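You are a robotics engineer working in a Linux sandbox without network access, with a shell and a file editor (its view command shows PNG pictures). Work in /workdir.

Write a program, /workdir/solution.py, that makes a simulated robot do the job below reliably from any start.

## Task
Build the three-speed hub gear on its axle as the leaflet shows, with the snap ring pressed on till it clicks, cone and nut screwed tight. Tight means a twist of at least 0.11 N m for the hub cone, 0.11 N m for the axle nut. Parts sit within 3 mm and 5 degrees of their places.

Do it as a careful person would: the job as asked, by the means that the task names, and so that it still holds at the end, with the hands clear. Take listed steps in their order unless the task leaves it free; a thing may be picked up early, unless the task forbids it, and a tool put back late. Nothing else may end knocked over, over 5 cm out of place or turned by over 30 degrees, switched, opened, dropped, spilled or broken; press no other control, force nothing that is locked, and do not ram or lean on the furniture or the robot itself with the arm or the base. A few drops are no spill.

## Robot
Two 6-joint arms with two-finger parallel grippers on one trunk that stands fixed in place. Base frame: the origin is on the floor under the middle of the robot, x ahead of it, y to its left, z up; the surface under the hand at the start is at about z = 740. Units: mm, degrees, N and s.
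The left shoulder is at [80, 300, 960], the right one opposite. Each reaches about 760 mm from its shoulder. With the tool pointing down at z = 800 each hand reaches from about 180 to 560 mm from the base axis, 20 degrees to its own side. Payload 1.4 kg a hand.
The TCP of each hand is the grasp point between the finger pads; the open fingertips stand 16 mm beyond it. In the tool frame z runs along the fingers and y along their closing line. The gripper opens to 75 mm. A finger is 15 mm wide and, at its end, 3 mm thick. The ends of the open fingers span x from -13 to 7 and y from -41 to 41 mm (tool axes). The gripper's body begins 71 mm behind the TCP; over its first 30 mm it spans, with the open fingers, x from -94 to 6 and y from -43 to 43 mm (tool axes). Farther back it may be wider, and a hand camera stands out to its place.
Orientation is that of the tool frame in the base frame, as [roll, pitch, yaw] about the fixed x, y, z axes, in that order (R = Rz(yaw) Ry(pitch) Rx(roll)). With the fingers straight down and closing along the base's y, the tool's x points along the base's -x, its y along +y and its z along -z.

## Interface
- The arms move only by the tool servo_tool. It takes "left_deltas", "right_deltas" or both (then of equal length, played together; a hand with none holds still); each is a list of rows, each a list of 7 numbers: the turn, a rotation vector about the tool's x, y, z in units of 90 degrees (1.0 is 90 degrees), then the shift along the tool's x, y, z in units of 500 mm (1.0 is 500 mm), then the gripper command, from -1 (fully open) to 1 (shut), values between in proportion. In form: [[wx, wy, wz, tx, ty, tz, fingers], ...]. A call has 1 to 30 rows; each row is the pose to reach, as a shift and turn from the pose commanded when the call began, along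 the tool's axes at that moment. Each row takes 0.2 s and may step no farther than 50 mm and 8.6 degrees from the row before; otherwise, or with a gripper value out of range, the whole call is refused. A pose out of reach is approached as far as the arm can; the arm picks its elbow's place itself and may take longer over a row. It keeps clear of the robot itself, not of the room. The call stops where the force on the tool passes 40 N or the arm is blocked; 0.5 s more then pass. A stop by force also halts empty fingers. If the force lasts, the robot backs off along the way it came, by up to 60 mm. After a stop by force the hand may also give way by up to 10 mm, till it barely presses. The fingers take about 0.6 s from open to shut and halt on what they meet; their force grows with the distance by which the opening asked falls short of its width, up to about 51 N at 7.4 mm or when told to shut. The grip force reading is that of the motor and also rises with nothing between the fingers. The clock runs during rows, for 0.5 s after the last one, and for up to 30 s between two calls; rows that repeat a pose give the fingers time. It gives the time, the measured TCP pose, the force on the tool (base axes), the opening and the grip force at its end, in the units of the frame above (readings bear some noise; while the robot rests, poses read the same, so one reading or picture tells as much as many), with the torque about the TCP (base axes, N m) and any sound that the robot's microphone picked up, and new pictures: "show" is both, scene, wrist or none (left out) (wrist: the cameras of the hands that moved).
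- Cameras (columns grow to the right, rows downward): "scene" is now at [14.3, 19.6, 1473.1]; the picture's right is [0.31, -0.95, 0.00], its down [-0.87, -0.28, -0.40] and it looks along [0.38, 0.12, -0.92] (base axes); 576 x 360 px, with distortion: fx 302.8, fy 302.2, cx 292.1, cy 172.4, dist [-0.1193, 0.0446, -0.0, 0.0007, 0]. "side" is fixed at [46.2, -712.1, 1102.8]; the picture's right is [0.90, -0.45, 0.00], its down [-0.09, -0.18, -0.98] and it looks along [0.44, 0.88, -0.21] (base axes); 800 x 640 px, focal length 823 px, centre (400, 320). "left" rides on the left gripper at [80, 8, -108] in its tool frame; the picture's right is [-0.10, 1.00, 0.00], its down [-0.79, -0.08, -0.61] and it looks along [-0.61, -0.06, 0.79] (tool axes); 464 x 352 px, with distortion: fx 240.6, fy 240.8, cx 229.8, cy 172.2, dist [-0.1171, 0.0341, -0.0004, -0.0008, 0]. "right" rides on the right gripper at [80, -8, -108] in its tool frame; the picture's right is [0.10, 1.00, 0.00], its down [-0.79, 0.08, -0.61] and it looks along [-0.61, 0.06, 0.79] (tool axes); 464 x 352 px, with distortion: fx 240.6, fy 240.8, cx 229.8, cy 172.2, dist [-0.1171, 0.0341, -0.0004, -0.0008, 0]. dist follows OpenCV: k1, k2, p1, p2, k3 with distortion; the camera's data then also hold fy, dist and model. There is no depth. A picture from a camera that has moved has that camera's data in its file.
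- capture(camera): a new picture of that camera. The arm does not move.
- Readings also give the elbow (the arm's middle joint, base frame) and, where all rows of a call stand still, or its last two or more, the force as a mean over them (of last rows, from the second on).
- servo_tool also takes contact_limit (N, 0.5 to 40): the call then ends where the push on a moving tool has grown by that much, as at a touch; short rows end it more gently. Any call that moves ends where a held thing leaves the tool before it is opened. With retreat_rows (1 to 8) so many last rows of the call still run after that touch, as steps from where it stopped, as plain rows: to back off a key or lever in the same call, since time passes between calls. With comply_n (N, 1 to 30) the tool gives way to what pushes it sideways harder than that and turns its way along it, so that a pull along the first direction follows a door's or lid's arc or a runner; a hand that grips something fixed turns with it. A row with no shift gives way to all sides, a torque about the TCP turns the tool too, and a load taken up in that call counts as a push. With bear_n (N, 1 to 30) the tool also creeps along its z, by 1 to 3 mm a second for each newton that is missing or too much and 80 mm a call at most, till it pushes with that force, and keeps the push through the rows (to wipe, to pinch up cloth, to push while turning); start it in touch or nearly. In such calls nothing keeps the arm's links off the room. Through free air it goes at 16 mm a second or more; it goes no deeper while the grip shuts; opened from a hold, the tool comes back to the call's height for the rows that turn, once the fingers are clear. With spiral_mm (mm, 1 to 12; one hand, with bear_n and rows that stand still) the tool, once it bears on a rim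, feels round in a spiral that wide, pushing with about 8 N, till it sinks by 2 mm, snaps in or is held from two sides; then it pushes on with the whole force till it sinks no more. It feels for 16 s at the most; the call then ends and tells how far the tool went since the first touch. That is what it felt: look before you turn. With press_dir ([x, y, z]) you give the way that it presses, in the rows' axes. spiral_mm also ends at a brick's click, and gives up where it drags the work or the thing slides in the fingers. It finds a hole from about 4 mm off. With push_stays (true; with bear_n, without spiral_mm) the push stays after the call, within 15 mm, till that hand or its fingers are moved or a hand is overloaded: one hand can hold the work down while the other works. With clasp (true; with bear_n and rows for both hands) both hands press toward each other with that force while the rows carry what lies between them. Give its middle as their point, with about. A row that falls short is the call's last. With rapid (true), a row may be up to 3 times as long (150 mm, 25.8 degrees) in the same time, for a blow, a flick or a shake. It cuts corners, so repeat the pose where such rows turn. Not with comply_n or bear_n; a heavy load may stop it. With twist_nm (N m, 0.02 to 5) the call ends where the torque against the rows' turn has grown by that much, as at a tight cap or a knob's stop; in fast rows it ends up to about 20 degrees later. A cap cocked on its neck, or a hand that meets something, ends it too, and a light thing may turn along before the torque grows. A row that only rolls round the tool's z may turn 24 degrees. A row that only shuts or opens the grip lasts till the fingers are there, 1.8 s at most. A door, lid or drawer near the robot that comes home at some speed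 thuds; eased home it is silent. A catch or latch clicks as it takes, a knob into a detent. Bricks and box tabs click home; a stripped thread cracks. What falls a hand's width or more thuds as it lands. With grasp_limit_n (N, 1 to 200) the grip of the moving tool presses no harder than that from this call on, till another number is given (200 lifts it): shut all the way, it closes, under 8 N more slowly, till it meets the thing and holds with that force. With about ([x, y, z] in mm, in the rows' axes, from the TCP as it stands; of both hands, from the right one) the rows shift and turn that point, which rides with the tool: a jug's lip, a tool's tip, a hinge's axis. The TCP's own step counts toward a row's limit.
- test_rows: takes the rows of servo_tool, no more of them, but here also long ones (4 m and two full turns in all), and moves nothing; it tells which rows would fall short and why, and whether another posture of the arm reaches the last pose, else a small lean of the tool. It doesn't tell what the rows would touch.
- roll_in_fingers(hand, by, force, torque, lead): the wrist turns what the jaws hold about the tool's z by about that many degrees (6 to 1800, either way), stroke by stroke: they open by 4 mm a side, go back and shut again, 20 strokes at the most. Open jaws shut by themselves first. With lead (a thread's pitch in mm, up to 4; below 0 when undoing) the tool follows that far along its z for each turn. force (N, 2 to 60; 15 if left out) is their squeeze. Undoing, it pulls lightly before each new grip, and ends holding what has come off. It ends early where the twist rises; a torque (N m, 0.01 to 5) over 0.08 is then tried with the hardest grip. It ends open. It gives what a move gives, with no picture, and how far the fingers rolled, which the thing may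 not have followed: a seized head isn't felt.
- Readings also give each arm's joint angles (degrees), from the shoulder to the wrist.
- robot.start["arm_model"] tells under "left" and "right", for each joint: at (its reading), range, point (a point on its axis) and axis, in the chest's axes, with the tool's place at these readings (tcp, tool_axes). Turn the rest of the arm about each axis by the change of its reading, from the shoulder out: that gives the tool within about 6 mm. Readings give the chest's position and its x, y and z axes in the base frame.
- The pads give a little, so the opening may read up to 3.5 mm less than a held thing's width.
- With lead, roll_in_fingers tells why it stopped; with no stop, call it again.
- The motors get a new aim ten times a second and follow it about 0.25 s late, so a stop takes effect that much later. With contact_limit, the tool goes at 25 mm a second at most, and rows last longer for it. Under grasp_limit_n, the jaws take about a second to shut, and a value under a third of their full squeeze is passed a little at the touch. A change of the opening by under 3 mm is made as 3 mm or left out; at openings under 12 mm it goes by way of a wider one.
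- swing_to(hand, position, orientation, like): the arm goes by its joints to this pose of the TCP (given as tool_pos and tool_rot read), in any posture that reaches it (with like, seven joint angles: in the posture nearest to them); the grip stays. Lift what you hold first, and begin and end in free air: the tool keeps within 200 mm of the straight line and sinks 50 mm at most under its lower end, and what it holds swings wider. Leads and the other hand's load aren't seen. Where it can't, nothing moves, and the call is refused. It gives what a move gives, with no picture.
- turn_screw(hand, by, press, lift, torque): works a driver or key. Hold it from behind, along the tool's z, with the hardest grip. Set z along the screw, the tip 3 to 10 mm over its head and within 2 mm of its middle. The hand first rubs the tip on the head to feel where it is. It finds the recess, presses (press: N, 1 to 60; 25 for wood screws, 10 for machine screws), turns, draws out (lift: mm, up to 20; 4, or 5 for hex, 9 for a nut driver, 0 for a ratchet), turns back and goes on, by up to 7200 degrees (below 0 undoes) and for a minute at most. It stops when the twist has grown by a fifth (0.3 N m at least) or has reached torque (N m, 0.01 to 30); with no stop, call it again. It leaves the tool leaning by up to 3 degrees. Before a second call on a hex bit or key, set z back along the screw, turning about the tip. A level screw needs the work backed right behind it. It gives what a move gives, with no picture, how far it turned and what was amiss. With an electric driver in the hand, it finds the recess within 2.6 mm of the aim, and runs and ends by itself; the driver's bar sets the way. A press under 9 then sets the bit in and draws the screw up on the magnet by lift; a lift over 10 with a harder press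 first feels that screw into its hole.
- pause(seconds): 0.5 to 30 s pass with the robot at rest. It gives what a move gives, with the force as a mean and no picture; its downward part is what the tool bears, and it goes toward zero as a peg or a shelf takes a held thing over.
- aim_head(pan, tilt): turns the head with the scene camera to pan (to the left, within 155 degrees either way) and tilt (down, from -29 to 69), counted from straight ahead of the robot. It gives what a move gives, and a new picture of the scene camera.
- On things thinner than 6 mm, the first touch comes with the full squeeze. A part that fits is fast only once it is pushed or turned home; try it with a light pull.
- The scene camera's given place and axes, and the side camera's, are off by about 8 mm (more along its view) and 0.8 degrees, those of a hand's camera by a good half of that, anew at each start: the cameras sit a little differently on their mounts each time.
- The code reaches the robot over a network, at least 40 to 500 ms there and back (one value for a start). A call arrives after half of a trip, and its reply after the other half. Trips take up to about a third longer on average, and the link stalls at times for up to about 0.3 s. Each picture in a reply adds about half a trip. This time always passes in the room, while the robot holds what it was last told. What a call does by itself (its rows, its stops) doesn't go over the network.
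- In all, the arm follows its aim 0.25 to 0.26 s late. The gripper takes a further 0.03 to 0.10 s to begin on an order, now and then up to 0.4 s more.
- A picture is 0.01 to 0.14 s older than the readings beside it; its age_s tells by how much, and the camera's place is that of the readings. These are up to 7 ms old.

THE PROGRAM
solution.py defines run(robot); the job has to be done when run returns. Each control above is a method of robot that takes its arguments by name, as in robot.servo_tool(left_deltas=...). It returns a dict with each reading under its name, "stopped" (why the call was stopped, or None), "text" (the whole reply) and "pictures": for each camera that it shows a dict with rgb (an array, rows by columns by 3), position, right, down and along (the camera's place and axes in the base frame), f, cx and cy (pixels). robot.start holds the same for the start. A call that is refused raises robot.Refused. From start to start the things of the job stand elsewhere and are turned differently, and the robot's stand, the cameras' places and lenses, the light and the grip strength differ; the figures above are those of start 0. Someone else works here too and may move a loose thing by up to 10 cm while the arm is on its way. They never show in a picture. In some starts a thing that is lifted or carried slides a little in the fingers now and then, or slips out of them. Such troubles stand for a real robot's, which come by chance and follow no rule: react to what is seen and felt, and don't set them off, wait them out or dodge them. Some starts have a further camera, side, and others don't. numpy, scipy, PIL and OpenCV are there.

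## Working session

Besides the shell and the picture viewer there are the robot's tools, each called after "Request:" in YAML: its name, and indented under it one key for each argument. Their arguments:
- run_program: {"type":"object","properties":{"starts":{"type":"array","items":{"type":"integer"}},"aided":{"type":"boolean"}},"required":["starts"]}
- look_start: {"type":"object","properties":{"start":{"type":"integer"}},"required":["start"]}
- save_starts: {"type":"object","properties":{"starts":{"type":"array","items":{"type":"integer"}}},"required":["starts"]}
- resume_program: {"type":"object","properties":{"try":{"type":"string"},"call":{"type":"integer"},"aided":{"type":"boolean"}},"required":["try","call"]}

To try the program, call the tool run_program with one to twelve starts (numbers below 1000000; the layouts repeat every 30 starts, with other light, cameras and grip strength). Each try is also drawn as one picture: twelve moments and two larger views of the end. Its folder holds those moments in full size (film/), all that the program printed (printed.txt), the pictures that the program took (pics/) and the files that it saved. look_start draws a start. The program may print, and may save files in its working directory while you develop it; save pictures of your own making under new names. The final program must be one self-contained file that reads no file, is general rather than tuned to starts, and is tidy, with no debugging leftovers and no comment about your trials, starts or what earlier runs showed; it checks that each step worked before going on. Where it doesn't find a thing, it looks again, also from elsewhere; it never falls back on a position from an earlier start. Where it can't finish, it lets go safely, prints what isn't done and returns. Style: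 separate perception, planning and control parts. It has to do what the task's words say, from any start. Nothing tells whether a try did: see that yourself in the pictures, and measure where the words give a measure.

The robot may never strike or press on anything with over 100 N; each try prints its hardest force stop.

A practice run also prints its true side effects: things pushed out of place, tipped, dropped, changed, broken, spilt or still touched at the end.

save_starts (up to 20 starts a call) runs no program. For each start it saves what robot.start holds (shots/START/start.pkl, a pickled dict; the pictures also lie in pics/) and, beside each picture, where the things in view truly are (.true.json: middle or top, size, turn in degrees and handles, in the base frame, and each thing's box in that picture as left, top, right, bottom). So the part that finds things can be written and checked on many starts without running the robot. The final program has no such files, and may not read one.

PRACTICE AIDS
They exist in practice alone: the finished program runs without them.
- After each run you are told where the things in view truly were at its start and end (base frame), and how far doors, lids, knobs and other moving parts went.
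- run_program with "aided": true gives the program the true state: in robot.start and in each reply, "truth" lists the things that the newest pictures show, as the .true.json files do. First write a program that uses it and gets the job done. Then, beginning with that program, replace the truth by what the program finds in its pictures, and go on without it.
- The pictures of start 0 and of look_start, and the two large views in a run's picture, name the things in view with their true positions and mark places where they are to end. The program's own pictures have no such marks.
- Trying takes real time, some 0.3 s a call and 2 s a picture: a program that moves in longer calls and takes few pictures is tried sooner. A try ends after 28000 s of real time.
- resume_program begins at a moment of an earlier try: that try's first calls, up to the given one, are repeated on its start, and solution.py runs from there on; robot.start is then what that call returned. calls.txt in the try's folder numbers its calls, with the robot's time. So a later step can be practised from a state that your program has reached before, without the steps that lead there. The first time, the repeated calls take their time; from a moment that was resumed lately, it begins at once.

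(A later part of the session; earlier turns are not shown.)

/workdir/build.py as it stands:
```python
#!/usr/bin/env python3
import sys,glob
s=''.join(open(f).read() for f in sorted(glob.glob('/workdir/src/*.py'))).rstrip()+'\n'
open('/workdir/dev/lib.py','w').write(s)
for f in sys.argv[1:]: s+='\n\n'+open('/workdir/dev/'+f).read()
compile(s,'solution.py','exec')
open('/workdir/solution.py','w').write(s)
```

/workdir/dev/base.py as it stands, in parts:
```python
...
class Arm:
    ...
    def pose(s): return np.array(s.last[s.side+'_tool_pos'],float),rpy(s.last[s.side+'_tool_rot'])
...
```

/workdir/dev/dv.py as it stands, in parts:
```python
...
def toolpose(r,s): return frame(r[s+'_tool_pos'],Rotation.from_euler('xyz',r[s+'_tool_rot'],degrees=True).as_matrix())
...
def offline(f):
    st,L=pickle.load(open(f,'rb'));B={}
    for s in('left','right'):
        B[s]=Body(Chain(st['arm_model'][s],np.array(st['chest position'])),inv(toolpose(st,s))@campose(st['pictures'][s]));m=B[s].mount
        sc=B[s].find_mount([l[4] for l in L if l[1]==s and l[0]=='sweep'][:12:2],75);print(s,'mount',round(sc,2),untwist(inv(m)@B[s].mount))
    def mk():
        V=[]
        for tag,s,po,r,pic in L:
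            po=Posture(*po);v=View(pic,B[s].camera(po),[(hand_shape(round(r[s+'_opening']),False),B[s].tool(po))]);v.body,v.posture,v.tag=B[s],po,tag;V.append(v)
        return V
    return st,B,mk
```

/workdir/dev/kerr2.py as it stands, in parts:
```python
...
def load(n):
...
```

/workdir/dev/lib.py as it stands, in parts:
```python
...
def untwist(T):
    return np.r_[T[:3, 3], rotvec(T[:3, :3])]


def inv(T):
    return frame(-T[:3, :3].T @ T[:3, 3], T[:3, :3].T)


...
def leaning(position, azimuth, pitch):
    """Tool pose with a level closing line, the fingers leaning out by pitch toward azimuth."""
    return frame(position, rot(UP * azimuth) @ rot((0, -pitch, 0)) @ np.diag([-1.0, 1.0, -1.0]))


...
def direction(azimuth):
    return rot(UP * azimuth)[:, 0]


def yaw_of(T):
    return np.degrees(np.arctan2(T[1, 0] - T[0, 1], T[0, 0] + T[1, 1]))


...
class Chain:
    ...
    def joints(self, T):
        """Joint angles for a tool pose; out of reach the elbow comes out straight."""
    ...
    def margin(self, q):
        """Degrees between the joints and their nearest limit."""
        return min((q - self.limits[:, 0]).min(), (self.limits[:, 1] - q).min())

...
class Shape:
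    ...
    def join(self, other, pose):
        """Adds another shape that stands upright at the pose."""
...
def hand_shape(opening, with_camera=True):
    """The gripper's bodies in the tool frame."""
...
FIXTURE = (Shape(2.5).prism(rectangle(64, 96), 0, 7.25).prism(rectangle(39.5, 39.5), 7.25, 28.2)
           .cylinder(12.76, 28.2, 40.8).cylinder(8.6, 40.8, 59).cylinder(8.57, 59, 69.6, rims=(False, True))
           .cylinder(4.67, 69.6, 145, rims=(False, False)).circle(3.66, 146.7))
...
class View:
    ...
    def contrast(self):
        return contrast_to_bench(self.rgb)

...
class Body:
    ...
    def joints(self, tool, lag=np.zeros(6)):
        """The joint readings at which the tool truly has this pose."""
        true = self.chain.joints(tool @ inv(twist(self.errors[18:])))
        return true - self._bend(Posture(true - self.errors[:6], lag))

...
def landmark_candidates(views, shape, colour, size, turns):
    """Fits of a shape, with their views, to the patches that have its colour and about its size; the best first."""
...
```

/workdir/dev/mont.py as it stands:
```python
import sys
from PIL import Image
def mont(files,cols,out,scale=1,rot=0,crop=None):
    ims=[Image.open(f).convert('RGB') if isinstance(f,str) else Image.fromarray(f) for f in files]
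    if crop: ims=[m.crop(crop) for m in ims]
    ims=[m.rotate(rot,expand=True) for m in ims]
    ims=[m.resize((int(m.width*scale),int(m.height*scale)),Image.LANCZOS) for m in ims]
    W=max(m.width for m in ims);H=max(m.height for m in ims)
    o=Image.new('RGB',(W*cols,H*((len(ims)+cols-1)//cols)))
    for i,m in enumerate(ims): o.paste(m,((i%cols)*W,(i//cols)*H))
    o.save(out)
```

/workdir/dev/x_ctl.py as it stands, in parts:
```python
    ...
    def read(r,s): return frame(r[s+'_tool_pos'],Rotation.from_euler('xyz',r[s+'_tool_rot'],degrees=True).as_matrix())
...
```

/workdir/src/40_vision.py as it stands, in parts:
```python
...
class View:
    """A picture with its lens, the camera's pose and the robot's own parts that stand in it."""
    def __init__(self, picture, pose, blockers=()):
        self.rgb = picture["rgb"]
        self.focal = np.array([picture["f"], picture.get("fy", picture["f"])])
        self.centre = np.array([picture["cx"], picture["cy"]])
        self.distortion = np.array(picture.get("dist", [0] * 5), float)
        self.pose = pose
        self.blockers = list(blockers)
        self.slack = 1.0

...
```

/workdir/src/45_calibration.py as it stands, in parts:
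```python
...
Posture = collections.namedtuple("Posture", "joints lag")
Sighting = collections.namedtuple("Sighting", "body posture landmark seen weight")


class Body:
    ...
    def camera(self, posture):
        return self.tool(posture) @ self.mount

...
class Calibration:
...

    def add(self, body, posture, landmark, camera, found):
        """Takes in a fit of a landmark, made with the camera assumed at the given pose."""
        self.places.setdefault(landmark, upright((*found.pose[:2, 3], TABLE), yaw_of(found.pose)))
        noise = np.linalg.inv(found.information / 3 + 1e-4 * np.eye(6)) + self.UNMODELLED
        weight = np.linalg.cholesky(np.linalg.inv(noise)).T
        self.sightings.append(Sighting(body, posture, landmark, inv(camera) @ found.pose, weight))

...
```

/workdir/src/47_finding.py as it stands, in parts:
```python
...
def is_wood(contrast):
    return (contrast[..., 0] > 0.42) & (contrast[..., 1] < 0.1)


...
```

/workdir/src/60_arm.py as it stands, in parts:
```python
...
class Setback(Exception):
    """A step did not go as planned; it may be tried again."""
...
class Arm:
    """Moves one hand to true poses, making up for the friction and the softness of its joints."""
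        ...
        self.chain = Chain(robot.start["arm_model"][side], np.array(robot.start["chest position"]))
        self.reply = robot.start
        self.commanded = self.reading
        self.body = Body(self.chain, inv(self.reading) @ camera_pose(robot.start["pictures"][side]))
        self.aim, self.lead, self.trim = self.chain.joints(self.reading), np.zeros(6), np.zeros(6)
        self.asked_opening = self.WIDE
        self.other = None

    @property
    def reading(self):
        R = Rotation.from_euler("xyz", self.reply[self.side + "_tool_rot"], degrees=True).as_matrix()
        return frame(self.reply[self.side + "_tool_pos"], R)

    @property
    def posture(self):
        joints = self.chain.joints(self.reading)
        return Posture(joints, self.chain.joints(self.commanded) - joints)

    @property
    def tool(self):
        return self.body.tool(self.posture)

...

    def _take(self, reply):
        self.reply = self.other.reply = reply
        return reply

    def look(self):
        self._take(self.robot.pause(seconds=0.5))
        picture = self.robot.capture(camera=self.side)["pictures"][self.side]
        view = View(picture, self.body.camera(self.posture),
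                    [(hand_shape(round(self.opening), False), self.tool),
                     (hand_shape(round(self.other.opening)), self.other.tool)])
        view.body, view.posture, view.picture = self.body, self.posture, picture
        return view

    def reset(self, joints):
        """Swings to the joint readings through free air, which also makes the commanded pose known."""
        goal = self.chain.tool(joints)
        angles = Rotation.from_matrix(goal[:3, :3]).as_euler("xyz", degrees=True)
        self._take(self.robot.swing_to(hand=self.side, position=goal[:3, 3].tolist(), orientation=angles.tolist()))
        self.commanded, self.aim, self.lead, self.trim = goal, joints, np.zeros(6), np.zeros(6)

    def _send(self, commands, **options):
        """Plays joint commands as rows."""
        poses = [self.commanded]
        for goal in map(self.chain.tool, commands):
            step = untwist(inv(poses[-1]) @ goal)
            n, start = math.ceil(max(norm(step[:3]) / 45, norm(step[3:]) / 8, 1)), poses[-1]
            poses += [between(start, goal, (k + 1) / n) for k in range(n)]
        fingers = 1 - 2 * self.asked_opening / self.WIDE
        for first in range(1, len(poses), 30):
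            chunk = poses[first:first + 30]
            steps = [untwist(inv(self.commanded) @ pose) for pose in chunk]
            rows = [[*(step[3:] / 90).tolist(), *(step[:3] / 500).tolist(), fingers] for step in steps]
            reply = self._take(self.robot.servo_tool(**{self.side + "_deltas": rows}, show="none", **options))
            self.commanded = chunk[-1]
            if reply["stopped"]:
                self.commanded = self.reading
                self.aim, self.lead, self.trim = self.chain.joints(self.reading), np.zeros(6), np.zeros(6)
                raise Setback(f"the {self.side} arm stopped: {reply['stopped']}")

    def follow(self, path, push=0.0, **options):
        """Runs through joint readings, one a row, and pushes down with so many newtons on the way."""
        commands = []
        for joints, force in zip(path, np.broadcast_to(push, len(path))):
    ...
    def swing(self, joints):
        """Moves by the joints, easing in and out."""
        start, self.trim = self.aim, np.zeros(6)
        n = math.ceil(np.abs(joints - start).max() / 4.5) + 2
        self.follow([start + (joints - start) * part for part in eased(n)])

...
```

View /workdir/pics/a.png

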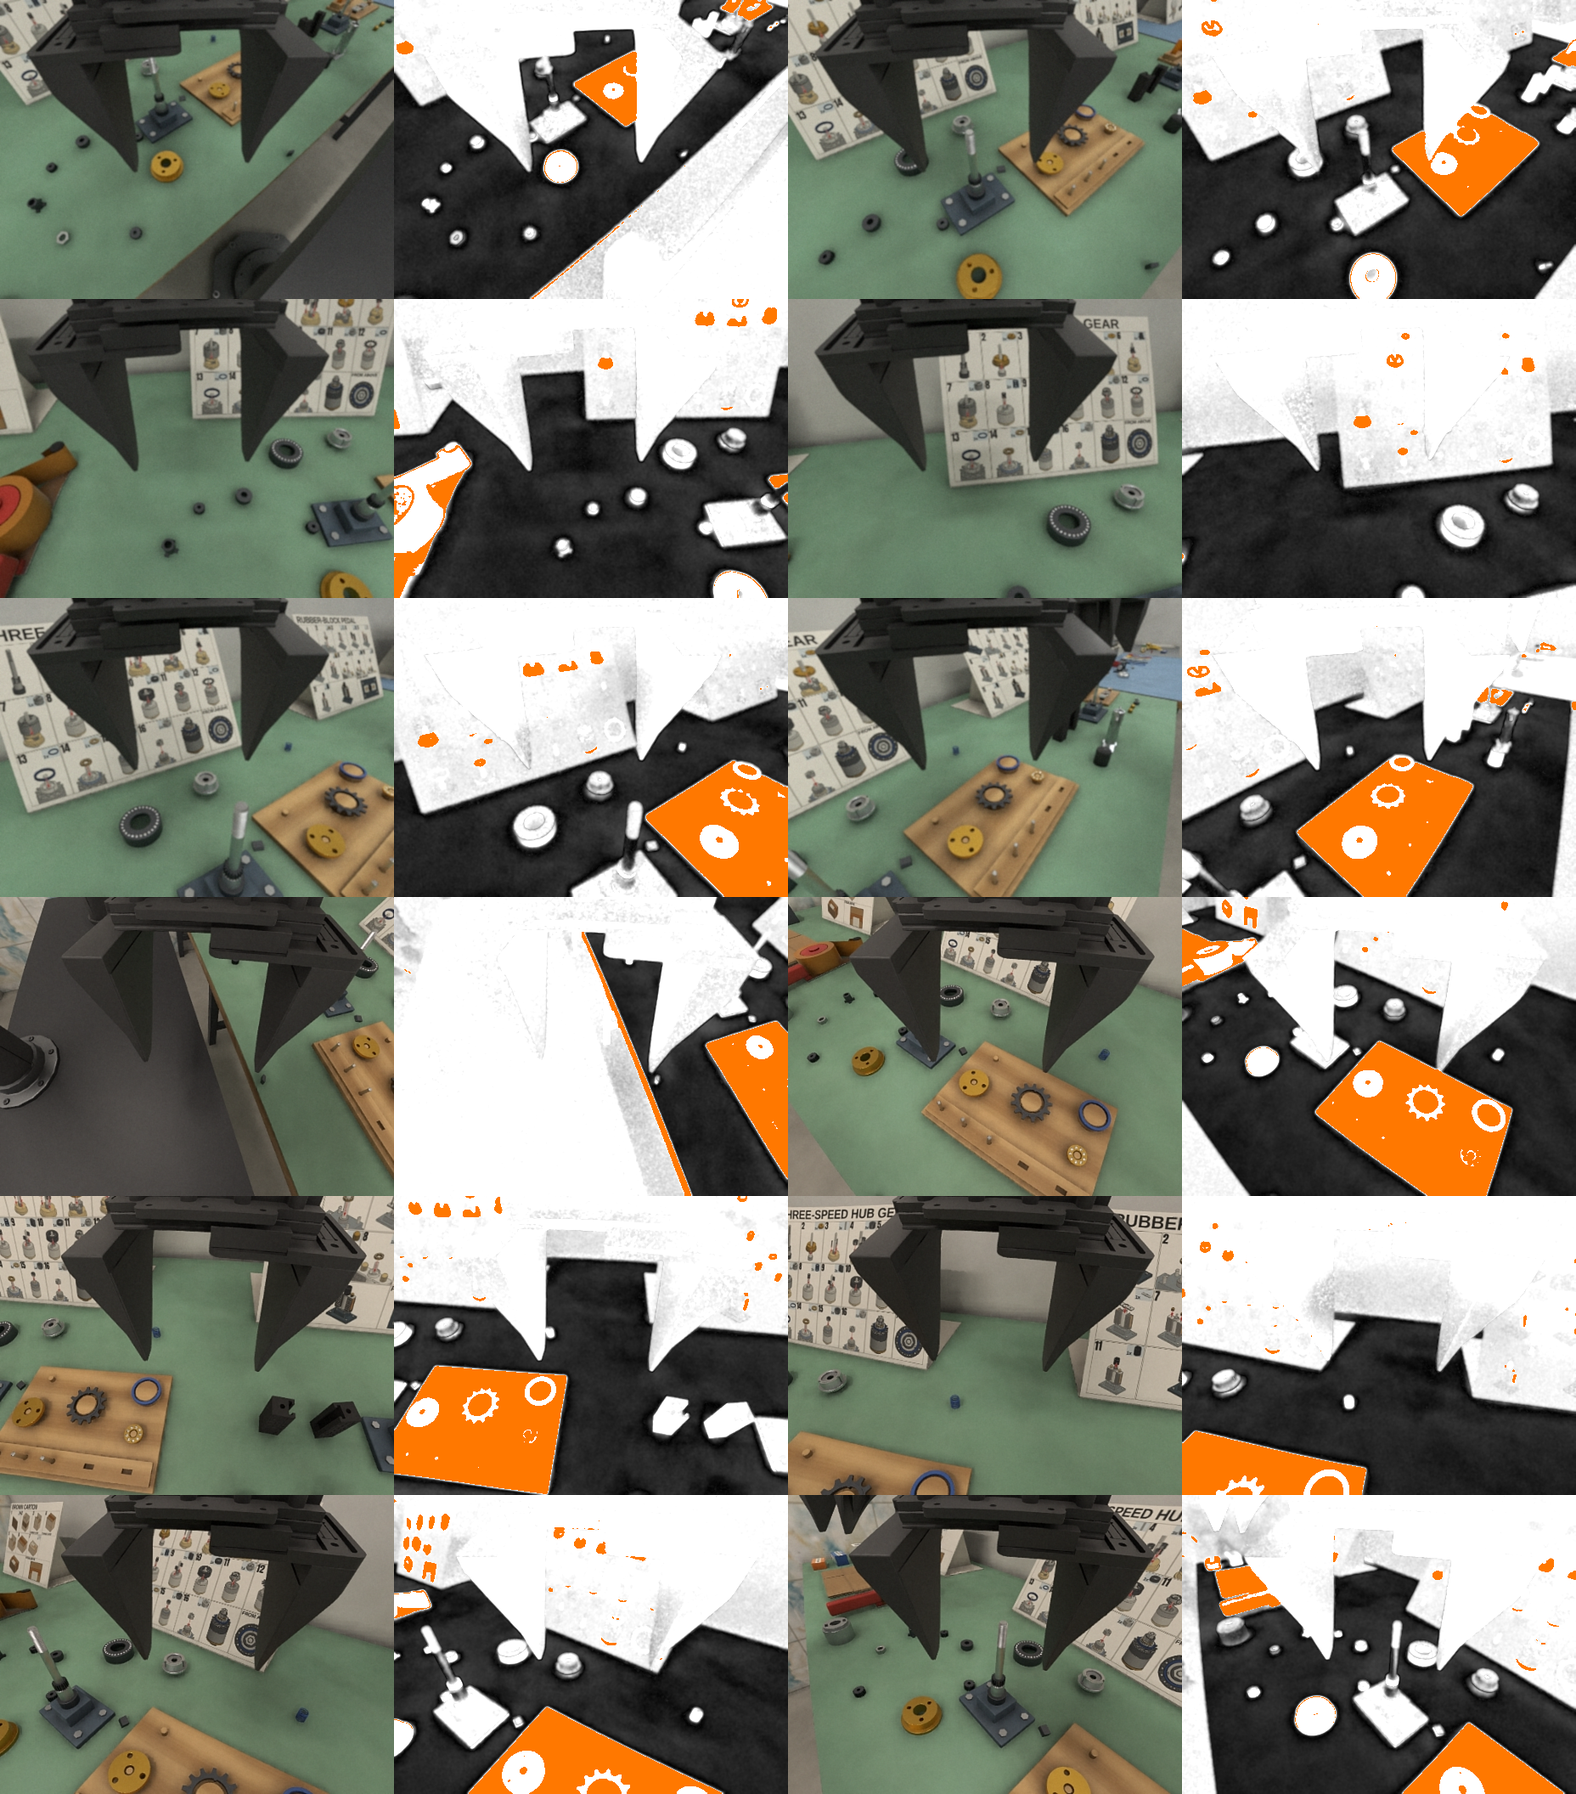

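```bash
cd /workdir; python - <<'EOF'
import json,glob,numpy as np,pickle
F=pickle.load(open('dev/fixtures.pkl','rb'))
for n in range(30):
    T={}
    for f in glob.glob(f'shots/{n}/pics/*.true.json'):
        for t in json.load(open(f))['things']:T[t['name'],tuple(t['centre'])]=t
    L=[t for t in T.values() if t['name'] not in('pinion pin','cage plate','sprocket')]
    P=np.array([t['centre'] for t in L]);d=np.minimum(np.hypot(P[:,0]-60,P[:,1]-300),np.hypot(P[:,0]-60,P[:,1]+300))
    odd=[(t['name'],t['centre'],t['tilt'],t['foot_top_z'][0]) for t in L if t['tilt'] or t['foot_top_z'][0]!=740]
    D=np.hypot(*(P[:,None,:2]-P[None,:,:2]).T)+1e3*np.eye(len(P))
    print(n,len(L),'x',P[:,0].min(),P[:,0].max(),'y',P[:,1].min(),P[:,1].max(),'r',d.min().round(),d.max().round(),'gap',D.min().round(),odd)
EOF
```

```text
0 11 x 251.0 626.0 y -198.0 426.0 r 256.0 621.0 gap 69.0 [('pawl', [488.0, 14.0, 742.0], 90, 740.0)]
1 11 x 303.0 596.0 y -143.0 349.0 r 248.0 586.0 gap 36.0 []
2 11 x 276.0 585.0 y -253.0 294.0 r 221.0 563.0 gap 53.0 []
3 11 x 219.0 569.0 y -291.0 244.0 r 173.0 583.0 gap 73.0 []
4 11 x 232.0 606.0 y -265.0 391.0 r 206.0 613.0 gap 54.0 []
5 11 x 306.0 696.0 y -207.0 331.0 r 248.0 643.0 gap 46.0 []
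6 11 x 313.0 683.0 y -228.0 275.0 r 263.0 658.0 gap 60.0 []
7 11 x 383.0 616.0 y -122.0 467.0 r 324.0 589.0 gap 52.0 [('clutch spring', [590.0, -122.0, 747.0], 90, 737.0)]
8 11 x 139.0 732.0 y -460.0 -54.0 r 178.0 673.0 gap 68.0 []
9 11 x 333.0 684.0 y -190.0 402.0 r 345.0 661.0 gap 69.0 []
10 11 x 307.0 603.0 y -194.0 445.0 r 269.0 599.0 gap 52.0 []
11 11 x 272.0 585.0 y -225.0 428.0 r 234.0 539.0 gap 46.0 [('hub ball race', [465.0, -225.0, 762.0], 0, 760.0)]
12 11 x 298.0 586.0 y -187.0 425.0 r 243.0 577.0 gap 69.0 [('hub ball race', [356.0, -187.0, 762.0], 0, 760.0)]
13 11 x 252.0 581.0 y -425.0 337.0 r 307.0 555.0 gap 80.0 []
14 11 x 298.0 616.0 y -104.0 485.0 r 278.0 585.0 gap 87.0 []
15 11 x 336.0 677.0 y -172.0 379.0 r 296.0 630.0 gap 61.0 []
16 11 x 309.0 570.0 y -84.0 325.0 r 313.0 573.0 gap 47.0 []
17 11 x 297.0 649.0 y -292.0 439.0 r 293.0 605.0 gap 88.0 []
18 11 x 272.0 613.0 y -242.0 444.0 r 268.0 585.0 gap 76.0 [('hub ball race', [372.0, -242.0, 762.0], 0, 760.0)]
19 11 x 305.0 639.0 y -380.0 310.0 r 246.0 586.0 gap 72.0 []
20 11 x 297.0 708.0 y 54.0 476.0 r 247.0 671.0 gap 75.0 []
21 11 x 293.0 601.0 y -28.0 545.0 r 314.0 574.0 gap 55.0 []
22 11 x 239.0 562.0 y -101.0 437.0 r 226.0 555.0 gap 53.0 []
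23 11 x 355.0 621.0 y -390.0 303.0 r 323.0 620.0 gap 78.0 []
24 11 x 305.0 631.0 y -249.0 398.0 r 250.0 621.0 gap 56.0 []
25 11 x 292.0 618.0 y -110.0 440.0 r 236.0 567.0 gap 64.0 [('pawl', [522.0, -110.0, 757.0], 0, 750.0)]
26 12 x 299.0 580.0 y -498.0 236.0 r 274.0 577.0 gap 50.0 [('pawl', [498.0, -144.0, 742.0], 90, 740.0), ('hub ball race', [488.0, -385.0, 762.0], 0, 760.0)]
27 11 x 204.0 603.0 y 4.0 432.0 r 191.0 618.0 gap 81.0 []
28 11 x 214.0 495.0 y -344.0 326.0 r 160.0 498.0 gap 66.0 [('clutch spring', [413.0, 1.0, 758.0], 0, 749.0)]
29 11 x 328.0 655.0 y -319.0 239.0 r 269.0 636.0 gap 81.0 []
```

```bash
cd /workdir; python - <<'EOF'
p='/workdir/src/60_arm.py';s=open(p).read()
s=s.replace('''                raise Setback(f"the {self.side} arm stopped: {reply['stopped']}")
''','''                raise Setback(f"the {self.side} arm stopped: {reply['stopped']}")
            if any(key.startswith(self.side + " hand") for key in reply):
                self.reset(self.chain.joints(self.reading))
                raise Setback(f"the {self.side} arm fell short")
''')
open(p,'w').write(s)
p='/workdir/src/47_finding.py';s=open(p).read()
s=s.replace("(contrast[..., 0] > 0.42) & (contrast[..., 1] < 0.1)","(contrast[..., 0] > 0.25) & (contrast[..., 1] < 0.05)")
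open(p,'w').write(s)
EOF
cat > dev/x_sweep.py <<'EOF'
import pickle
np.set_printoptions(precision=2,suppress=True,linewidth=200)
def run(robot):
    arms=[Arm(robot,s) for s in('left','right')];arms[0].other,arms[1].other=arms[::-1];LOG=[]
    def at(a,sw,r,z,p,d=0):
        az=-a.sign*sw;return a.chain.joints(leaning(np.r_[a.chain.base[:2]+direction(az)[:2]*r,z],az-a.sign*d,p))
    for a in arms:a.reset(at(a,-15,340,960,0))
    for a in arms:
        for r,z,p,sws in((240,945,-10,((-45,0),(-10,0),(25,-10),(60,-25))),(370,940,-3,((68,-25),(42,-10),(15,25),(-12,0),(-40,0))),(470,930,15,((-25,0),(0,-10),(20,25),(44,-10)))):
            for sw,d in sws:
                q=at(a,sw,r,z,p,d);assert a.chain.margin(q)>1,(q,sw,r)
                a.swing(q);v=a.look();LOG.append(('sweep',a.side,tuple(v.posture),a.reply,v.picture))
        a.swing(at(a,-25,340,960,0))
    pickle.dump((robot.start,LOG),open('log.pkl','wb'))
EOF
./build.py x_sweep.py; cd dev; python - <<'EOF'
from dv import *
st,B,mk=offline('../runs/013_start0/log.pkl');c=B['left'].chain
for r,z,p,sws in((240,945,-10,((-45,0),(-10,0),(25,-10),(60,-25))),(370,940,-3,((68,-25),(42,-10),(15,25),(-12,0),(-40,0))),(470,930,15,((-25,0),(0,-10),(20,25),(44,-10)))):
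    for sw,d in sws:
        q=c.joints(leaning(np.r_[c.base[:2]+direction(-sw)[:2]*r,z],-sw-d,p));print(q,round(c.margin(q),1))
print(c.limits.T,c.links,c.tip)
EOF
```

```text
left mount 0.7 [-5.39 -7.63  2.73 -0.3  -0.05  0.06]
right mount 0.71 [ 1.07 -3.87  2.13  0.07  0.17 -0.77]
[44.81 12.38 87.64 89.98  0.03 -0.18] 11.8
[ 9.81 12.38 87.64 89.98  0.03 -0.18] 11.8
[-22.88  12.21  87.85  89.85   1.36  -7.76] 11.9
[-54.47  11.18  89.08  89.18   3.32 -19.2 ] 12.6
[-65.08  34.62  55.3   92.86   1.13 -22.05] 8.9
[-40.9   35.59  53.75  93.63   0.46  -8.88] 8.1
[-18.18  34.42  55.62  92.75  -1.11  21.8 ] 9.0
[11.86 35.75 53.49 93.76  0.01 -0.14] 8.0
[39.86 35.75 53.49 93.76  0.01 -0.14] 8.0
[24.88 42.61 43.03 79.35 -0.03 -0.12] 22.4
[-0.13 42.76 42.76 79.7  -2.61 -9.8 ] 22.0
[-20.08  43.04  42.21  81.1    6.26  24.17] 20.6
[-44.13  42.76  42.76  79.7   -2.61  -9.8 ] 22.0
[[-172.99  -88.01    0.    -74.26  -87.6  -117.86]
 [ 148.01  117.99  161.26  101.74   88.4   118.14]] [[ 60.1  299.8  960.  ]
 [ 20.     0.     0.  ]
 [  0.     0.   264.04]
 [  0.     0.   252.26]
 [  0.     0.    74.  ]
 [  0.     0.     0.  ]] [ 43.99   1.02 166.28]
```

Request:
run_program:
  starts: [0,7,8,20,25,26,28,3]

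```text
start 0: the program ran to its end; ended at 123 s after 82 calls; force stops 0; side effects: none; picture: runs/014_start0/film.png
truly, at the start (base frame, mm): planet cage middle [369.0, 134.0, 749.0], turned -79.0 degrees; pinion pin middle [384.0, -37.0, 764.0], turned -88.0 degrees; planet pinion middle [455.0, 141.0, 745.0], turned 22.0 degrees; pinion pin middle [385.0, -77.0, 764.0], turned -88.0 degrees; planet pinion middle [498.0, 298.0, 745.0], turned 144.0 degrees; pinion pin middle [387.0, -117.0, 764.0], turned -88.0 degrees; planet pinion middle [307.0, 232.0, 745.0], turned 96.0 degrees; cage plate middle [441.0, -50.0, 762.0], turned -48.0 degrees; sliding clutch middle [444.0, 341.0, 749.0], turned 67.0 degrees; gear ring middle [308.0, 426.0, 760.0], turned -89.0 degrees; clutch spring middle [626.0, -198.0, 749.0], turned -124.0 degrees; pawl middle [251.0, -50.0, 747.0], turned -121.0 degrees; pawl middle [488.0, 14.0, 742.0], turned 155.0 degrees; ball ring middle [590.0, 136.0, 750.0], turned -142.0 degrees; sprocket driver middle [613.0, 18.0, 754.0], turned 65.0 degrees; sprocket middle [464.0, -134.0, 762.0], turned -78.0 degrees
truly, at the end (base frame, mm): planet cage middle [369.0, 134.0, 749.0], turned -79.0 degrees; pinion pin middle [384.0, -37.0, 764.0], turned -88.0 degrees; planet pinion middle [455.0, 141.0, 745.0], turned 22.0 degrees; pinion pin middle [385.0, -77.0, 764.0], turned -88.0 degrees; planet pinion middle [498.0, 298.0, 745.0], turned 144.0 degrees; pinion pin middle [387.0, -117.0, 764.0], turned -88.0 degrees; planet pinion middle [307.0, 232.0, 745.0], turned 96.0 degrees; cage plate middle [441.0, -50.0, 762.0], turned -48.0 degrees; sliding clutch middle [444.0, 341.0, 749.0], turned 67.0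 degrees; gear ring middle [308.0, 426.0, 760.0], turned -89.0 degrees; clutch spring middle [626.0, -198.0, 749.0], turned -124.0 degrees; pawl middle [251.0, -50.0, 747.0], turned -121.0 degrees; pawl middle [488.0, 14.0, 742.0], turned 155.0 degrees; ball ring middle [590.0, 136.0, 750.0], turned -142.0 degrees; sprocket driver middle [613.0, 18.0, 754.0], turned 65.0 degrees; sprocket middle [464.0, -134.0, 762.0], turned -78.0 degrees

start 7: the program ran to its end; ended at 128 s after 82 calls; force stops 0; side effects: none; picture: runs/014_start7/film.png
truly, at the start (base frame, mm): planet cage middle [419.0, 467.0, 749.0], turned 4.0 degrees; pinion pin middle [408.0, -53.0, 764.0], turned -79.0 degrees; planet pinion middle [459.0, 178.0, 745.0], turned 7.0 degrees; pinion pin middle [415.0, -92.0, 764.0], turned -79.0 degrees; planet pinion middle [495.0, 415.0, 745.0], turned 170.0 degrees; pinion pin middle [423.0, -132.0, 764.0], turned -79.0 degrees; planet pinion middle [409.0, 254.0, 745.0], turned -51.0 degrees; cage plate middle [467.0, -57.0, 762.0], turned -39.0 degrees; sliding clutch middle [577.0, 180.0, 749.0], turned 129.0 degrees; gear ring middle [616.0, 107.0, 760.0], turned -147.0 degrees; clutch spring middle [590.0, -122.0, 747.0], turned -80.0 degrees; pawl middle [502.0, 207.0, 747.0], turned -110.0 degrees; pawl middle [527.0, 50.0, 747.0], turned -2.0 degrees; ball ring middle [383.0, 331.0, 750.0], turned -65.0 degrees; sprocket driver middle [437.0, 89.0, 754.0], turned -156.0 degrees; sprocket middle [502.0, -136.0, 762.0], turned -69.0 degrees
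truly, at the end (base frame, mm): planet cage middle [419.0, 467.0, 749.0], turned 4.0 degrees; pinion pin middle [408.0, -53.0, 764.0], turned -79.0 degrees; planet pinion middle [459.0, 178.0, 745.0], turned 7.0 degrees; pinion pin middle [415.0, -92.0, 764.0], turned -79.0 degrees; planet pinion middle [495.0, 415.0, 745.0], turned 170.0 degrees; pinion pin middle [423.0, -132.0, 764.0], turned -79.0 degrees; planet pinion middle [409.0, 254.0, 745.0], turned -51.0 degrees; cage plate middle [467.0, -57.0, 762.0], turned -39.0 degrees; sliding clutch middle [577.0, 180.0, 749.0], turned 129.0 degrees; gear ring middle [616.0, 107.0, 760.0], turned -147.0 degrees; clutch spring middle [590.0, -122.0, 747.0], turned -80.0 degrees; pawl middle [502.0, 207.0, 747.0], turned -110.0 degrees; pawl middle [527.0, 50.0, 747.0], turned -2.0 degrees; ball ring middle [383.0, 331.0, 750.0], turned -65.0 degrees; sprocket driver middle [437.0, 89.0, 754.0], turned -156.0 degrees; sprocket middle [502.0, -136.0, 762.0], turned -69.0 degrees

start 8: the program ran to its end; ended at 128 s after 82 calls; force stops 0; side effects: none; picture: runs/014_start8/film.png
truly, at the start (base frame, mm): planet cage middle [535.0, -372.0, 749.0], turned -19.0 degrees; pinion pin middle [350.0, -369.0, 764.0], turned -126.0 degrees; planet pinion middle [732.0, -333.0, 745.0], turned -147.0 degrees; pinion pin middle [326.0, -401.0, 764.0], turned -126.0 degrees; planet pinion middle [592.0, -65.0, 745.0], turned 75.0 degrees; pinion pin middle [303.0, -434.0, 764.0], turned -126.0 degrees; planet pinion middle [515.0, -284.0, 745.0], turned 19.0 degrees; cage plate middle [387.0, -415.0, 762.0], turned -86.0 degrees; sliding clutch middle [453.0, -54.0, 749.0], turned -139.0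 degrees; gear ring middle [265.0, -308.0, 760.0], turned 153.0 degrees; clutch spring middle [365.0, -262.0, 749.0], turned -97.0 degrees; pawl middle [139.0, -460.0, 747.0], turned 128.0 degrees; pawl middle [197.0, -424.0, 747.0], turned -7.0 degrees; ball ring middle [540.0, -129.0, 750.0], turned 180.0 degrees; sprocket driver middle [661.0, -116.0, 754.0], turned -35.0 degrees; sprocket middle [353.0, -495.0, 762.0], turned -116.0 degrees
truly, at the end (base frame, mm): planet cage middle [535.0, -372.0, 749.0], turned -19.0 degrees; pinion pin middle [350.0, -369.0, 764.0], turned -126.0 degrees; planet pinion middle [732.0, -333.0, 745.0], turned -147.0 degrees; pinion pin middle [326.0, -401.0, 764.0], turned -126.0 degrees; planet pinion middle [592.0, -65.0, 745.0], turned 75.0 degrees; pinion pin middle [303.0, -434.0, 764.0], turned -126.0 degrees; planet pinion middle [515.0, -284.0, 745.0], turned 19.0 degrees; cage plate middle [387.0, -415.0, 762.0], turned -86.0 degrees; sliding clutch middle [453.0, -54.0, 749.0], turned -139.0 degrees; gear ring middle [265.0, -308.0, 760.0], turned 153.0 degrees; clutch spring middle [365.0, -262.0, 749.0], turned -97.0 degrees; pawl middle [139.0, -460.0, 747.0], turned 128.0 degrees; pawl middle [197.0, -424.0, 747.0], turned -7.0 degrees; ball ring middle [540.0, -129.0, 750.0], turned 180.0 degrees; sprocket driver middle [661.0, -116.0, 754.0], turned -35.0 degrees; sprocket middle [353.0, -495.0, 762.0], turned -116.0 degrees

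start 20: the program ran to its end; ended at 126 s after 82 calls; force stops 0; side effects: none; picture: runs/014_start20/film.png
truly, at the start (base frame, mm): planet cage middle [297.0, 371.0, 749.0], turned 173.0 degrees; pinion pin middle [384.0, 4.0, 764.0], turned -100.0 degrees; planet pinion middle [543.0, 427.0, 745.0], turned 68.0 degrees; pinion pin middle [377.0, -36.0, 764.0], turned -100.0 degrees; planet pinion middle [635.0, 456.0, 745.0], turned -2.0 degrees; pinion pin middle [370.0, -75.0, 764.0], turned -100.0 degrees; planet pinion middle [372.0, 372.0, 745.0], turned -164.0 degrees; cage plate middle [438.0, -21.0, 762.0], turned -60.0 degrees; sliding clutch middle [407.0, 449.0, 749.0], turned -148.0 degrees; gear ring middle [524.0, 184.0, 760.0], turned -70.0 degrees; clutch spring middle [369.0, 115.0, 749.0], turned 122.0 degrees; pawl middle [536.0, 54.0, 747.0], turned 102.0 degrees; pawl middle [465.0, 235.0, 747.0], turned 176.0 degrees; ball ring middle [426.0, 302.0, 750.0], turned -156.0 degrees; sprocket driver middle [708.0, 476.0, 754.0], turned 95.0 degrees; sprocket middle [443.0, -107.0, 762.0], turned -90.0 degrees
truly, at the end (base frame, mm): planet cage middle [297.0, 371.0, 749.0], turned 173.0 degrees; pinion pin middle [384.0, 4.0, 764.0], turned -100.0 degrees; planet pinion middle [543.0, 427.0, 745.0], turned 68.0 degrees; pinion pin middle [377.0, -36.0, 764.0], turned -100.0 degrees; planet pinion middle [635.0, 456.0, 745.0], turned -2.0 degrees; pinion pin middle [370.0, -75.0, 764.0], turned -100.0 degrees; planet pinion middle [372.0, 372.0, 745.0], turned -164.0 degrees; cage plate middle [438.0, -21.0, 762.0], turned -60.0 degrees; sliding clutch middle [407.0, 449.0, 749.0], turned -148.0 degrees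; gear ring middle [524.0, 184.0, 760.0], turned -70.0 degrees; clutch spring middle [369.0, 115.0, 749.0], turned 122.0 degrees; pawl middle [536.0, 54.0, 747.0], turned 102.0 degrees; pawl middle [465.0, 235.0, 747.0], turned 176.0 degrees; ball ring middle [426.0, 302.0, 750.0], turned -156.0 degrees; sprocket driver middle [708.0, 476.0, 754.0], turned 95.0 degrees; sprocket middle [443.0, -107.0, 762.0], turned -90.0 degrees

start 25: the program ran to its end; ended at 106 s after 82 calls; force stops 0; side effects: none; picture: runs/014_start25/film.png
truly, at the start (base frame, mm): planet cage middle [545.0, 80.0, 749.0], turned 6.0 degrees; pinion pin middle [382.0, -75.0, 764.0], turned -87.0 degrees; planet pinion middle [524.0, 440.0, 745.0], turned -131.0 degrees; pinion pin middle [384.0, -115.0, 764.0], turned -87.0 degrees; planet pinion middle [351.0, 200.0, 745.0], turned 101.0 degrees; pinion pin middle [386.0, -155.0, 764.0], turned -87.0 degrees; planet pinion middle [387.0, 105.0, 745.0], turned 44.0 degrees; cage plate middle [440.0, -88.0, 762.0], turned -47.0 degrees; sliding clutch middle [292.0, 342.0, 749.0], turned 85.0 degrees; gear ring middle [383.0, 290.0, 760.0], turned 135.0 degrees; clutch spring middle [445.0, 306.0, 749.0], turned 0.0 degrees; pawl middle [522.0, -110.0, 757.0], turned -165.0 degrees; pawl middle [583.0, -80.0, 747.0], turned -100.0 degrees; ball ring middle [500.0, 345.0, 750.0], turned 90.0 degrees; sprocket driver middle [618.0, 283.0, 754.0], turned 88.0 degrees; sprocket middle [463.0, -171.0, 762.0], turned -77.0 degrees
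truly, at the end (base frame, mm): planet cage middle [545.0, 80.0, 749.0], turned 6.0 degrees; pinion pin middle [382.0, -75.0, 764.0], turned -87.0 degrees; planet pinion middle [524.0, 440.0, 745.0], turned -131.0 degrees; pinion pin middle [384.0, -115.0, 764.0], turned -87.0 degrees; planet pinion middle [351.0, 200.0, 745.0], turned 101.0 degrees; pinion pin middle [386.0, -155.0, 764.0], turned -87.0 degrees; planet pinion middle [387.0, 105.0, 745.0], turned 44.0 degrees; cage plate middle [440.0, -88.0, 762.0], turned -47.0 degrees; sliding clutch middle [292.0, 342.0, 749.0], turned 85.0 degrees; gear ring middle [383.0, 290.0, 760.0], turned 135.0 degrees; clutch spring middle [445.0, 306.0, 749.0], turned 0.0 degrees; pawl middle [522.0, -110.0, 757.0], turned -165.0 degrees; pawl middle [583.0, -80.0, 747.0], turned -100.0 degrees; ball ring middle [500.0, 345.0, 750.0], turned 90.0 degrees; sprocket driver middle [618.0, 283.0, 754.0], turned 88.0 degrees; sprocket middle [463.0, -171.0, 762.0], turned -77.0 degrees

start 26: the program ran to its end; ended at 105 s after 82 calls; force stops 0; side effects: none; picture: runs/014_start26/film.png
truly, at the start (base frame, mm): planet cage middle [299.0, -166.0, 749.0], turned -143.0 degrees; planet pinion middle [325.0, 40.0, 745.0], turned -127.0 degrees; pinion pin middle [483.0, -239.0, 764.0], turned -105.0 degrees; planet pinion middle [580.0, 58.0, 745.0], turned 49.0 degrees; pinion pin middle [472.0, -277.0, 764.0], turned -105.0 degrees; planet pinion middle [477.0, 236.0, 745.0], turned -98.0 degrees; cage plate middle [545.0, -230.0, 762.0], turned -65.0 degrees; sliding clutch middle [330.0, 99.0, 749.0], turned -148.0 degrees; gear ring middle [564.0, -20.0, 760.0], turned -90.0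 degrees; clutch spring middle [537.0, -498.0, 749.0], turned -68.0 degrees; pawl middle [490.0, -482.0, 747.0], turned 67.0 degrees; pawl middle [498.0, -144.0, 742.0], turned -94.0 degrees; ball ring middle [558.0, 175.0, 750.0], turned -103.0 degrees; sprocket driver middle [380.0, -44.0, 754.0], turned -59.0 degrees; sprocket middle [541.0, -316.0, 762.0], turned -95.0 degrees; hub ball race middle [488.0, -385.0, 762.0], turned -105.0 degrees
truly, at the end (base frame, mm): planet cage middle [299.0, -166.0, 749.0], turned -143.0 degrees; pinion pin middle [493.0, -200.0, 764.0], turned -105.0 degrees; planet pinion middle [325.0, 40.0, 745.0], turned -127.0 degrees; pinion pin middle [483.0, -239.0, 764.0], turned -105.0 degrees; planet pinion middle [580.0, 58.0, 745.0], turned 49.0 degrees; pinion pin middle [472.0, -277.0, 764.0], turned -105.0 degrees; planet pinion middle [477.0, 236.0, 745.0], turned -98.0 degrees; cage plate middle [545.0, -230.0, 762.0], turned -65.0 degrees; sliding clutch middle [330.0, 99.0, 749.0], turned -148.0 degrees; gear ring middle [564.0, -20.0, 760.0], turned -90.0 degrees; clutch spring middle [537.0, -498.0, 749.0], turned -68.0 degrees; pawl middle [490.0, -482.0, 747.0], turned 67.0 degrees; pawl middle [498.0, -144.0, 742.0], turned -94.0 degrees; ball ring middle [558.0, 175.0, 750.0], turned -103.0 degrees; sprocket driver middle [380.0, -44.0, 754.0], turned -59.0 degrees; sprocket middle [541.0, -316.0, 762.0], turned -95.0 degrees

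start 28: the program ran to its end; ended at 110 s after 82 calls; force stops 0; side effects: none; picture: runs/014_start28/film.png
truly, at the start (base frame, mm): planet cage middle [285.0, 137.0, 749.0], turned -175.0 degrees; pinion pin middle [375.0, -71.0, 764.0], turned -85.0 degrees; planet pinion middle [340.0, 2.0, 745.0], turned -174.0 degrees; pinion pin middle [379.0, -111.0, 764.0], turned -85.0 degrees; planet pinion middle [327.0, -151.0, 745.0], turned -9.0 degrees; pinion pin middle [382.0, -151.0, 764.0], turned -85.0 degrees; planet pinion middle [257.0, 77.0, 745.0], turned 99.0 degrees; cage plate middle [433.0, -81.0, 762.0], turned -45.0 degrees; sliding clutch middle [495.0, 149.0, 749.0], turned -54.0 degrees; gear ring middle [463.0, 326.0, 760.0], turned -141.0 degrees; clutch spring middle [413.0, 1.0, 758.0], turned 116.0 degrees; pawl middle [374.0, -323.0, 747.0], turned -89.0 degrees; pawl middle [214.0, -344.0, 747.0], turned -77.0 degrees; ball ring middle [315.0, 243.0, 750.0], turned 118.0 degrees; sprocket driver middle [487.0, 43.0, 754.0], turned -60.0 degrees; sprocket middle [461.0, -163.0, 762.0], turned -75.0 degrees
truly, at the end (base frame, mm): planet cage middle [285.0, 137.0, 749.0], turned -175.0 degrees; pinion pin middle [375.0, -71.0, 764.0], turned -85.0 degrees; planet pinion middle [340.0, 2.0, 745.0], turned -174.0 degrees; pinion pin middle [379.0, -111.0, 764.0], turned -85.0 degrees; planet pinion middle [327.0, -151.0, 745.0], turned -9.0 degrees; pinion pin middle [382.0, -151.0, 764.0], turned -85.0 degrees; planet pinion middle [257.0, 77.0, 745.0], turned 99.0 degrees; cage plate middle [433.0, -81.0, 762.0], turned -45.0 degrees; sliding clutch middle [495.0, 149.0, 749.0], turned -54.0 degrees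; gear ring middle [463.0, 326.0, 760.0], turned -141.0 degrees; clutch spring middle [413.0, 1.0, 758.0], turned 116.0 degrees; pawl middle [374.0, -323.0, 747.0], turned -89.0 degrees; pawl middle [214.0, -344.0, 747.0], turned -77.0 degrees; ball ring middle [315.0, 243.0, 750.0], turned 118.0 degrees; sprocket driver middle [487.0, 43.0, 754.0], turned -60.0 degrees; sprocket middle [461.0, -163.0, 762.0], turned -75.0 degrees

start 3: the program ran to its end; ended at 114 s after 82 calls; force stops 0; side effects: none; picture: runs/014_start3/film.png
truly, at the start (base frame, mm): planet cage middle [266.0, -22.0, 749.0], turned -54.0 degrees; pinion pin middle [329.0, -181.0, 764.0], turned -96.0 degrees; planet pinion middle [219.0, 151.0, 745.0], turned -156.0 degrees; pinion pin middle [325.0, -220.0, 764.0], turned -96.0 degrees; planet pinion middle [564.0, 6.0, 745.0], turned 46.0 degrees; pinion pin middle [321.0, -260.0, 764.0], turned -96.0 degrees; planet pinion middle [284.0, 244.0, 745.0], turned 135.0 degrees; cage plate middle [385.0, -202.0, 762.0], turned -56.0 degrees; sliding clutch middle [498.0, 90.0, 749.0], turned 52.0 degrees; gear ring middle [325.0, 157.0, 760.0], turned 160.0 degrees; clutch spring middle [453.0, 33.0, 749.0], turned 22.0 degrees; pawl middle [569.0, -162.0, 747.0], turned -97.0 degrees; pawl middle [233.0, -291.0, 747.0], turned -24.0 degrees; ball ring middle [550.0, 191.0, 750.0], turned 93.0 degrees; sprocket driver middle [561.0, -79.0, 754.0], turned -180.0 degrees; sprocket middle [395.0, -288.0, 762.0], turned -86.0 degrees
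truly, at the end (base frame, mm): planet cage middle [266.0, -22.0, 749.0], turned -54.0 degrees; pinion pin middle [329.0, -181.0, 764.0], turned -96.0 degrees; planet pinion middle [219.0, 151.0, 745.0], turned -156.0 degrees; pinion pin middle [325.0, -220.0, 764.0], turned -96.0 degrees; planet pinion middle [564.0, 6.0, 745.0], turned 46.0 degrees; pinion pin middle [321.0, -260.0, 764.0], turned -96.0 degrees; planet pinion middle [284.0, 244.0, 745.0], turned 135.0 degrees; cage plate middle [385.0, -202.0, 762.0], turned -56.0 degrees; sliding clutch middle [498.0, 90.0, 749.0], turned 52.0 degrees; gear ring middle [325.0, 157.0, 760.0], turned 160.0 degrees; clutch spring middle [453.0, 33.0, 749.0], turned 22.0 degrees; pawl middle [569.0, -162.0, 747.0], turned -97.0 degrees; pawl middle [233.0, -291.0, 747.0], turned -24.0 degrees; ball ring middle [550.0, 191.0, 750.0], turned 93.0 degrees; sprocket driver middle [561.0, -79.0, 754.0], turned -180.0 degrees; sprocket middle [395.0, -288.0, 762.0], turned -86.0 degrees
```

```bash
cd /workdir
python - <<'EOF'
p='/workdir/src/45_calibration.py';s=open(p).read()
s=s.replace('''Sighting = collections.namedtuple("Sighting", "body posture landmark seen weight")
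''','''Stance = collections.namedtuple("Stance", "body posture opening")
Sighting = collections.namedtuple("Sighting", "body posture landmark seen weight")


class HandView(View):
    """A picture by a hand's camera, with the stances of that hand and of the other."""

    def __init__(self, picture, own, other):
        super().__init__(picture, np.eye(4))
        self.own, self.other = own, other
        self.update()

    def update(self):
        """Places the camera and the hands by the newest calibration."""
        self.pose = self.own.body.camera(self.own.posture)
        self.blockers = [(hand_shape(round(hand.opening), hand is self.other), hand.body.tool(hand.posture))
                         for hand in (self.own, self.other)]
        return self
''')
s=s.replace('''    def add(self, body, posture, landmark, camera, found):
        """Takes in a fit of a landmark, made with the camera assumed at the given pose."""''','''    def add(self, view, landmark, found):
        """Takes in a fit of a landmark to one view."""''')
s=s.replace("Sighting(body, posture, landmark, inv(camera) @ found.pose, weight)","Sighting(*view.own[:2], landmark, inv(view.pose) @ found.pose, weight)")
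open(p,'w').write(s)
p='/workdir/src/60_arm.py';s=open(p).read()
a=s.index('        view = View(picture, self.body.camera');b=s.index('    def reset(')
s=s[:a]+'        return HandView(picture, self.stance, self.other.stance)\n\n'+s[b:]
s=s.replace('''    def _take(self''','''    @property
    def stance(self):
        return Stance(self.body, self.posture, self.opening)

    def _take(self''')
open(p,'w').write(s)
p='/workdir/src/40_vision.py';s=open(p).read()
s=s.replace('''        self.rgb = picture["rgb"]
''','''        self.picture, self.rgb = picture, picture["rgb"]
''')
open(p,'w').write(s)
p='/workdir/dev/dv.py';s=open(p).read()
a=s.index('    def mk():')
s=s[:a]+'''    def mk():
        V=[]
        for tag,s,po,r,pic in L:
            o='left' if s=='right' else 'right'
            v=HandView(pic,Stance(B[s],Posture(*po),r[s+'_opening']),Stance(B[o],Posture(B[o].chain.joints(toolpose(r,o)),np.zeros(6)),r[o+'_opening']));v.tag=tag;V.append(v)
        return V
    return st,B,mk
def truth(n):
    T={}
    for f in glob.glob(f'/workdir/shots/{n}/pics/*.true.json'):
        for t in json.load(open(f))['things']:T[t['name'],tuple(t['centre'])]=t
    return list(T.values())
'''
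s=s.replace(";print(s,'mount',round(sc,2),untwist(inv(m)@B[s].mount))",";B[s].mscore=sc")
open(p,'w').write(s)
EOF
./build.py; cat > dev/t1.py <<'EOF'
from dv import *
import time
F=pickle.load(open('fixtures.pkl','rb'))
for n in(0,3,7,8,20,25,26,28):
    st,B,mk=offline(f'../runs/014_start{n}/log.pkl');V=mk();t=time.time()
    C=landmark_candidates(V,FIXTURE,is_steel_blue,(96,64),range(0,180,10))
    print(n,[round(b.mscore,2) for b in B.values()],round(time.time()-t,1),' | '.join(f'{V.index(v)} {f.score:.2f} {f.samples:.0f} {f.pose[:3,3].round()} {yaw_of(f.pose)%180:.0f}' for f,v in C[:7]))
EOF
cd dev; python t1.py
```

```text
0 [0.68, 0.71] 1.9 18 0.82 329 [458.  82. 733.] 0 | 24 0.82 371 [458.  82. 728.] 180 | 25 0.80 453 [458.  86. 734.] 180 | 1 0.73 355 [440.  66. 733.] 178 | 4 0.70 371 [452.  82. 728.] 178 | 11 0.69 479 [446.  82. 729.] 178 | 5 0.68 294 [449.  83. 727.] 179
3 [0.72, 0.69] 1.7 5 0.79 376 [401. -42. 719.] 178 | 6 0.78 320 [383. -47. 717.] 178 | 14 0.77 356 [418. -65. 742.] 177 | 19 0.77 287 [404. -65. 738.] 177 | 12 0.75 495 [405. -39. 722.] 179 | 17 0.72 423 [386. -79. 724.] 177 | 15 0.71 263 [403. -68. 735.] 177
7 [0.75, 0.38] 1.6 2 0.87 182 [506. 130. 739.] 0 | 7 0.85 384 [504. 135. 724.] 0 | 5 0.78 356 [508. 127. 736.] 0 | 25 0.77 367 [499. 133. 718.] 5 | 18 0.77 256 [489. 140. 721.] 4 | 6 0.77 411 [508. 132. 731.] 0 | 24 0.75 290 [478. 132. 723.] 6
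8 [0.73, 0.71] 1.4 12 0.80 272 [ 434. -334.  719.] 131 | 21 0.77 397 [ 429. -330.  723.] 135 | 11 0.77 256 [ 421. -326.  713.] 131 | 14 0.76 338 [ 432. -345.  727.] 136 | 2 0.81 137 [ 404. -332.  728.] 131 | 13 0.70 386 [ 427. -329.  718.] 136 | 15 0.69 378 [ 446. -356.  741.] 136
20 [0.73, 0.44] 2.1 4 0.84 242 [472. 122. 740.] 177 | 1 0.81 363 [439. 127. 725.] 177 | 7 0.79 412 [438. 134. 723.] 178 | 24 0.79 349 [440. 124. 729.] 2 | 2 0.76 319 [450. 128. 734.] 177 | 25 0.76 431 [445. 120. 726.] 1 | 18 0.76 228 [440. 122. 729.] 2
25 [0.72, 0.69] 2.2 1 0.81 343 [472.  91. 729.] 5 | 7 0.79 261 [475.  80. 734.] 4 | 4 0.79 381 [432. 104. 731.] 5 | 5 0.78 314 [442.  93. 730.] 5 | 24 0.77 375 [443.  75. 722.] 3 | 2 0.77 257 [456.  95. 729.] 5 | 11 0.77 460 [446.  70. 732.] 4
26 [0.73, 0.76] 1.5 11 0.80 319 [ 454. -125.  730.] 0 | 5 0.79 234 [ 453. -123.  731.] 0 | 14 0.78 335 [ 454. -133.  720.] 0 | 12 0.77 417 [ 453. -126.  730.] 0 | 20 0.75 406 [ 455. -133.  715.] 180 | 15 0.74 297 [ 462. -125.  736.] 0 | 24 0.73 411 [ 461. -119.  729.] 179
28 [0.7, 0.67] 2.0 1 0.81 312 [391.  31. 724.] 180 | 6 0.79 306 [398.  40. 728.] 180 | 11 0.76 457 [397.  36. 728.] 0 | 4 0.76 412 [409.  43. 738.] 180 | 5 0.71 441 [403.  44. 732.] 180 | 24 0.71 439 [403.  32. 729.] 1 | 18 0.68 400 [403.  36. 734.] 1
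```

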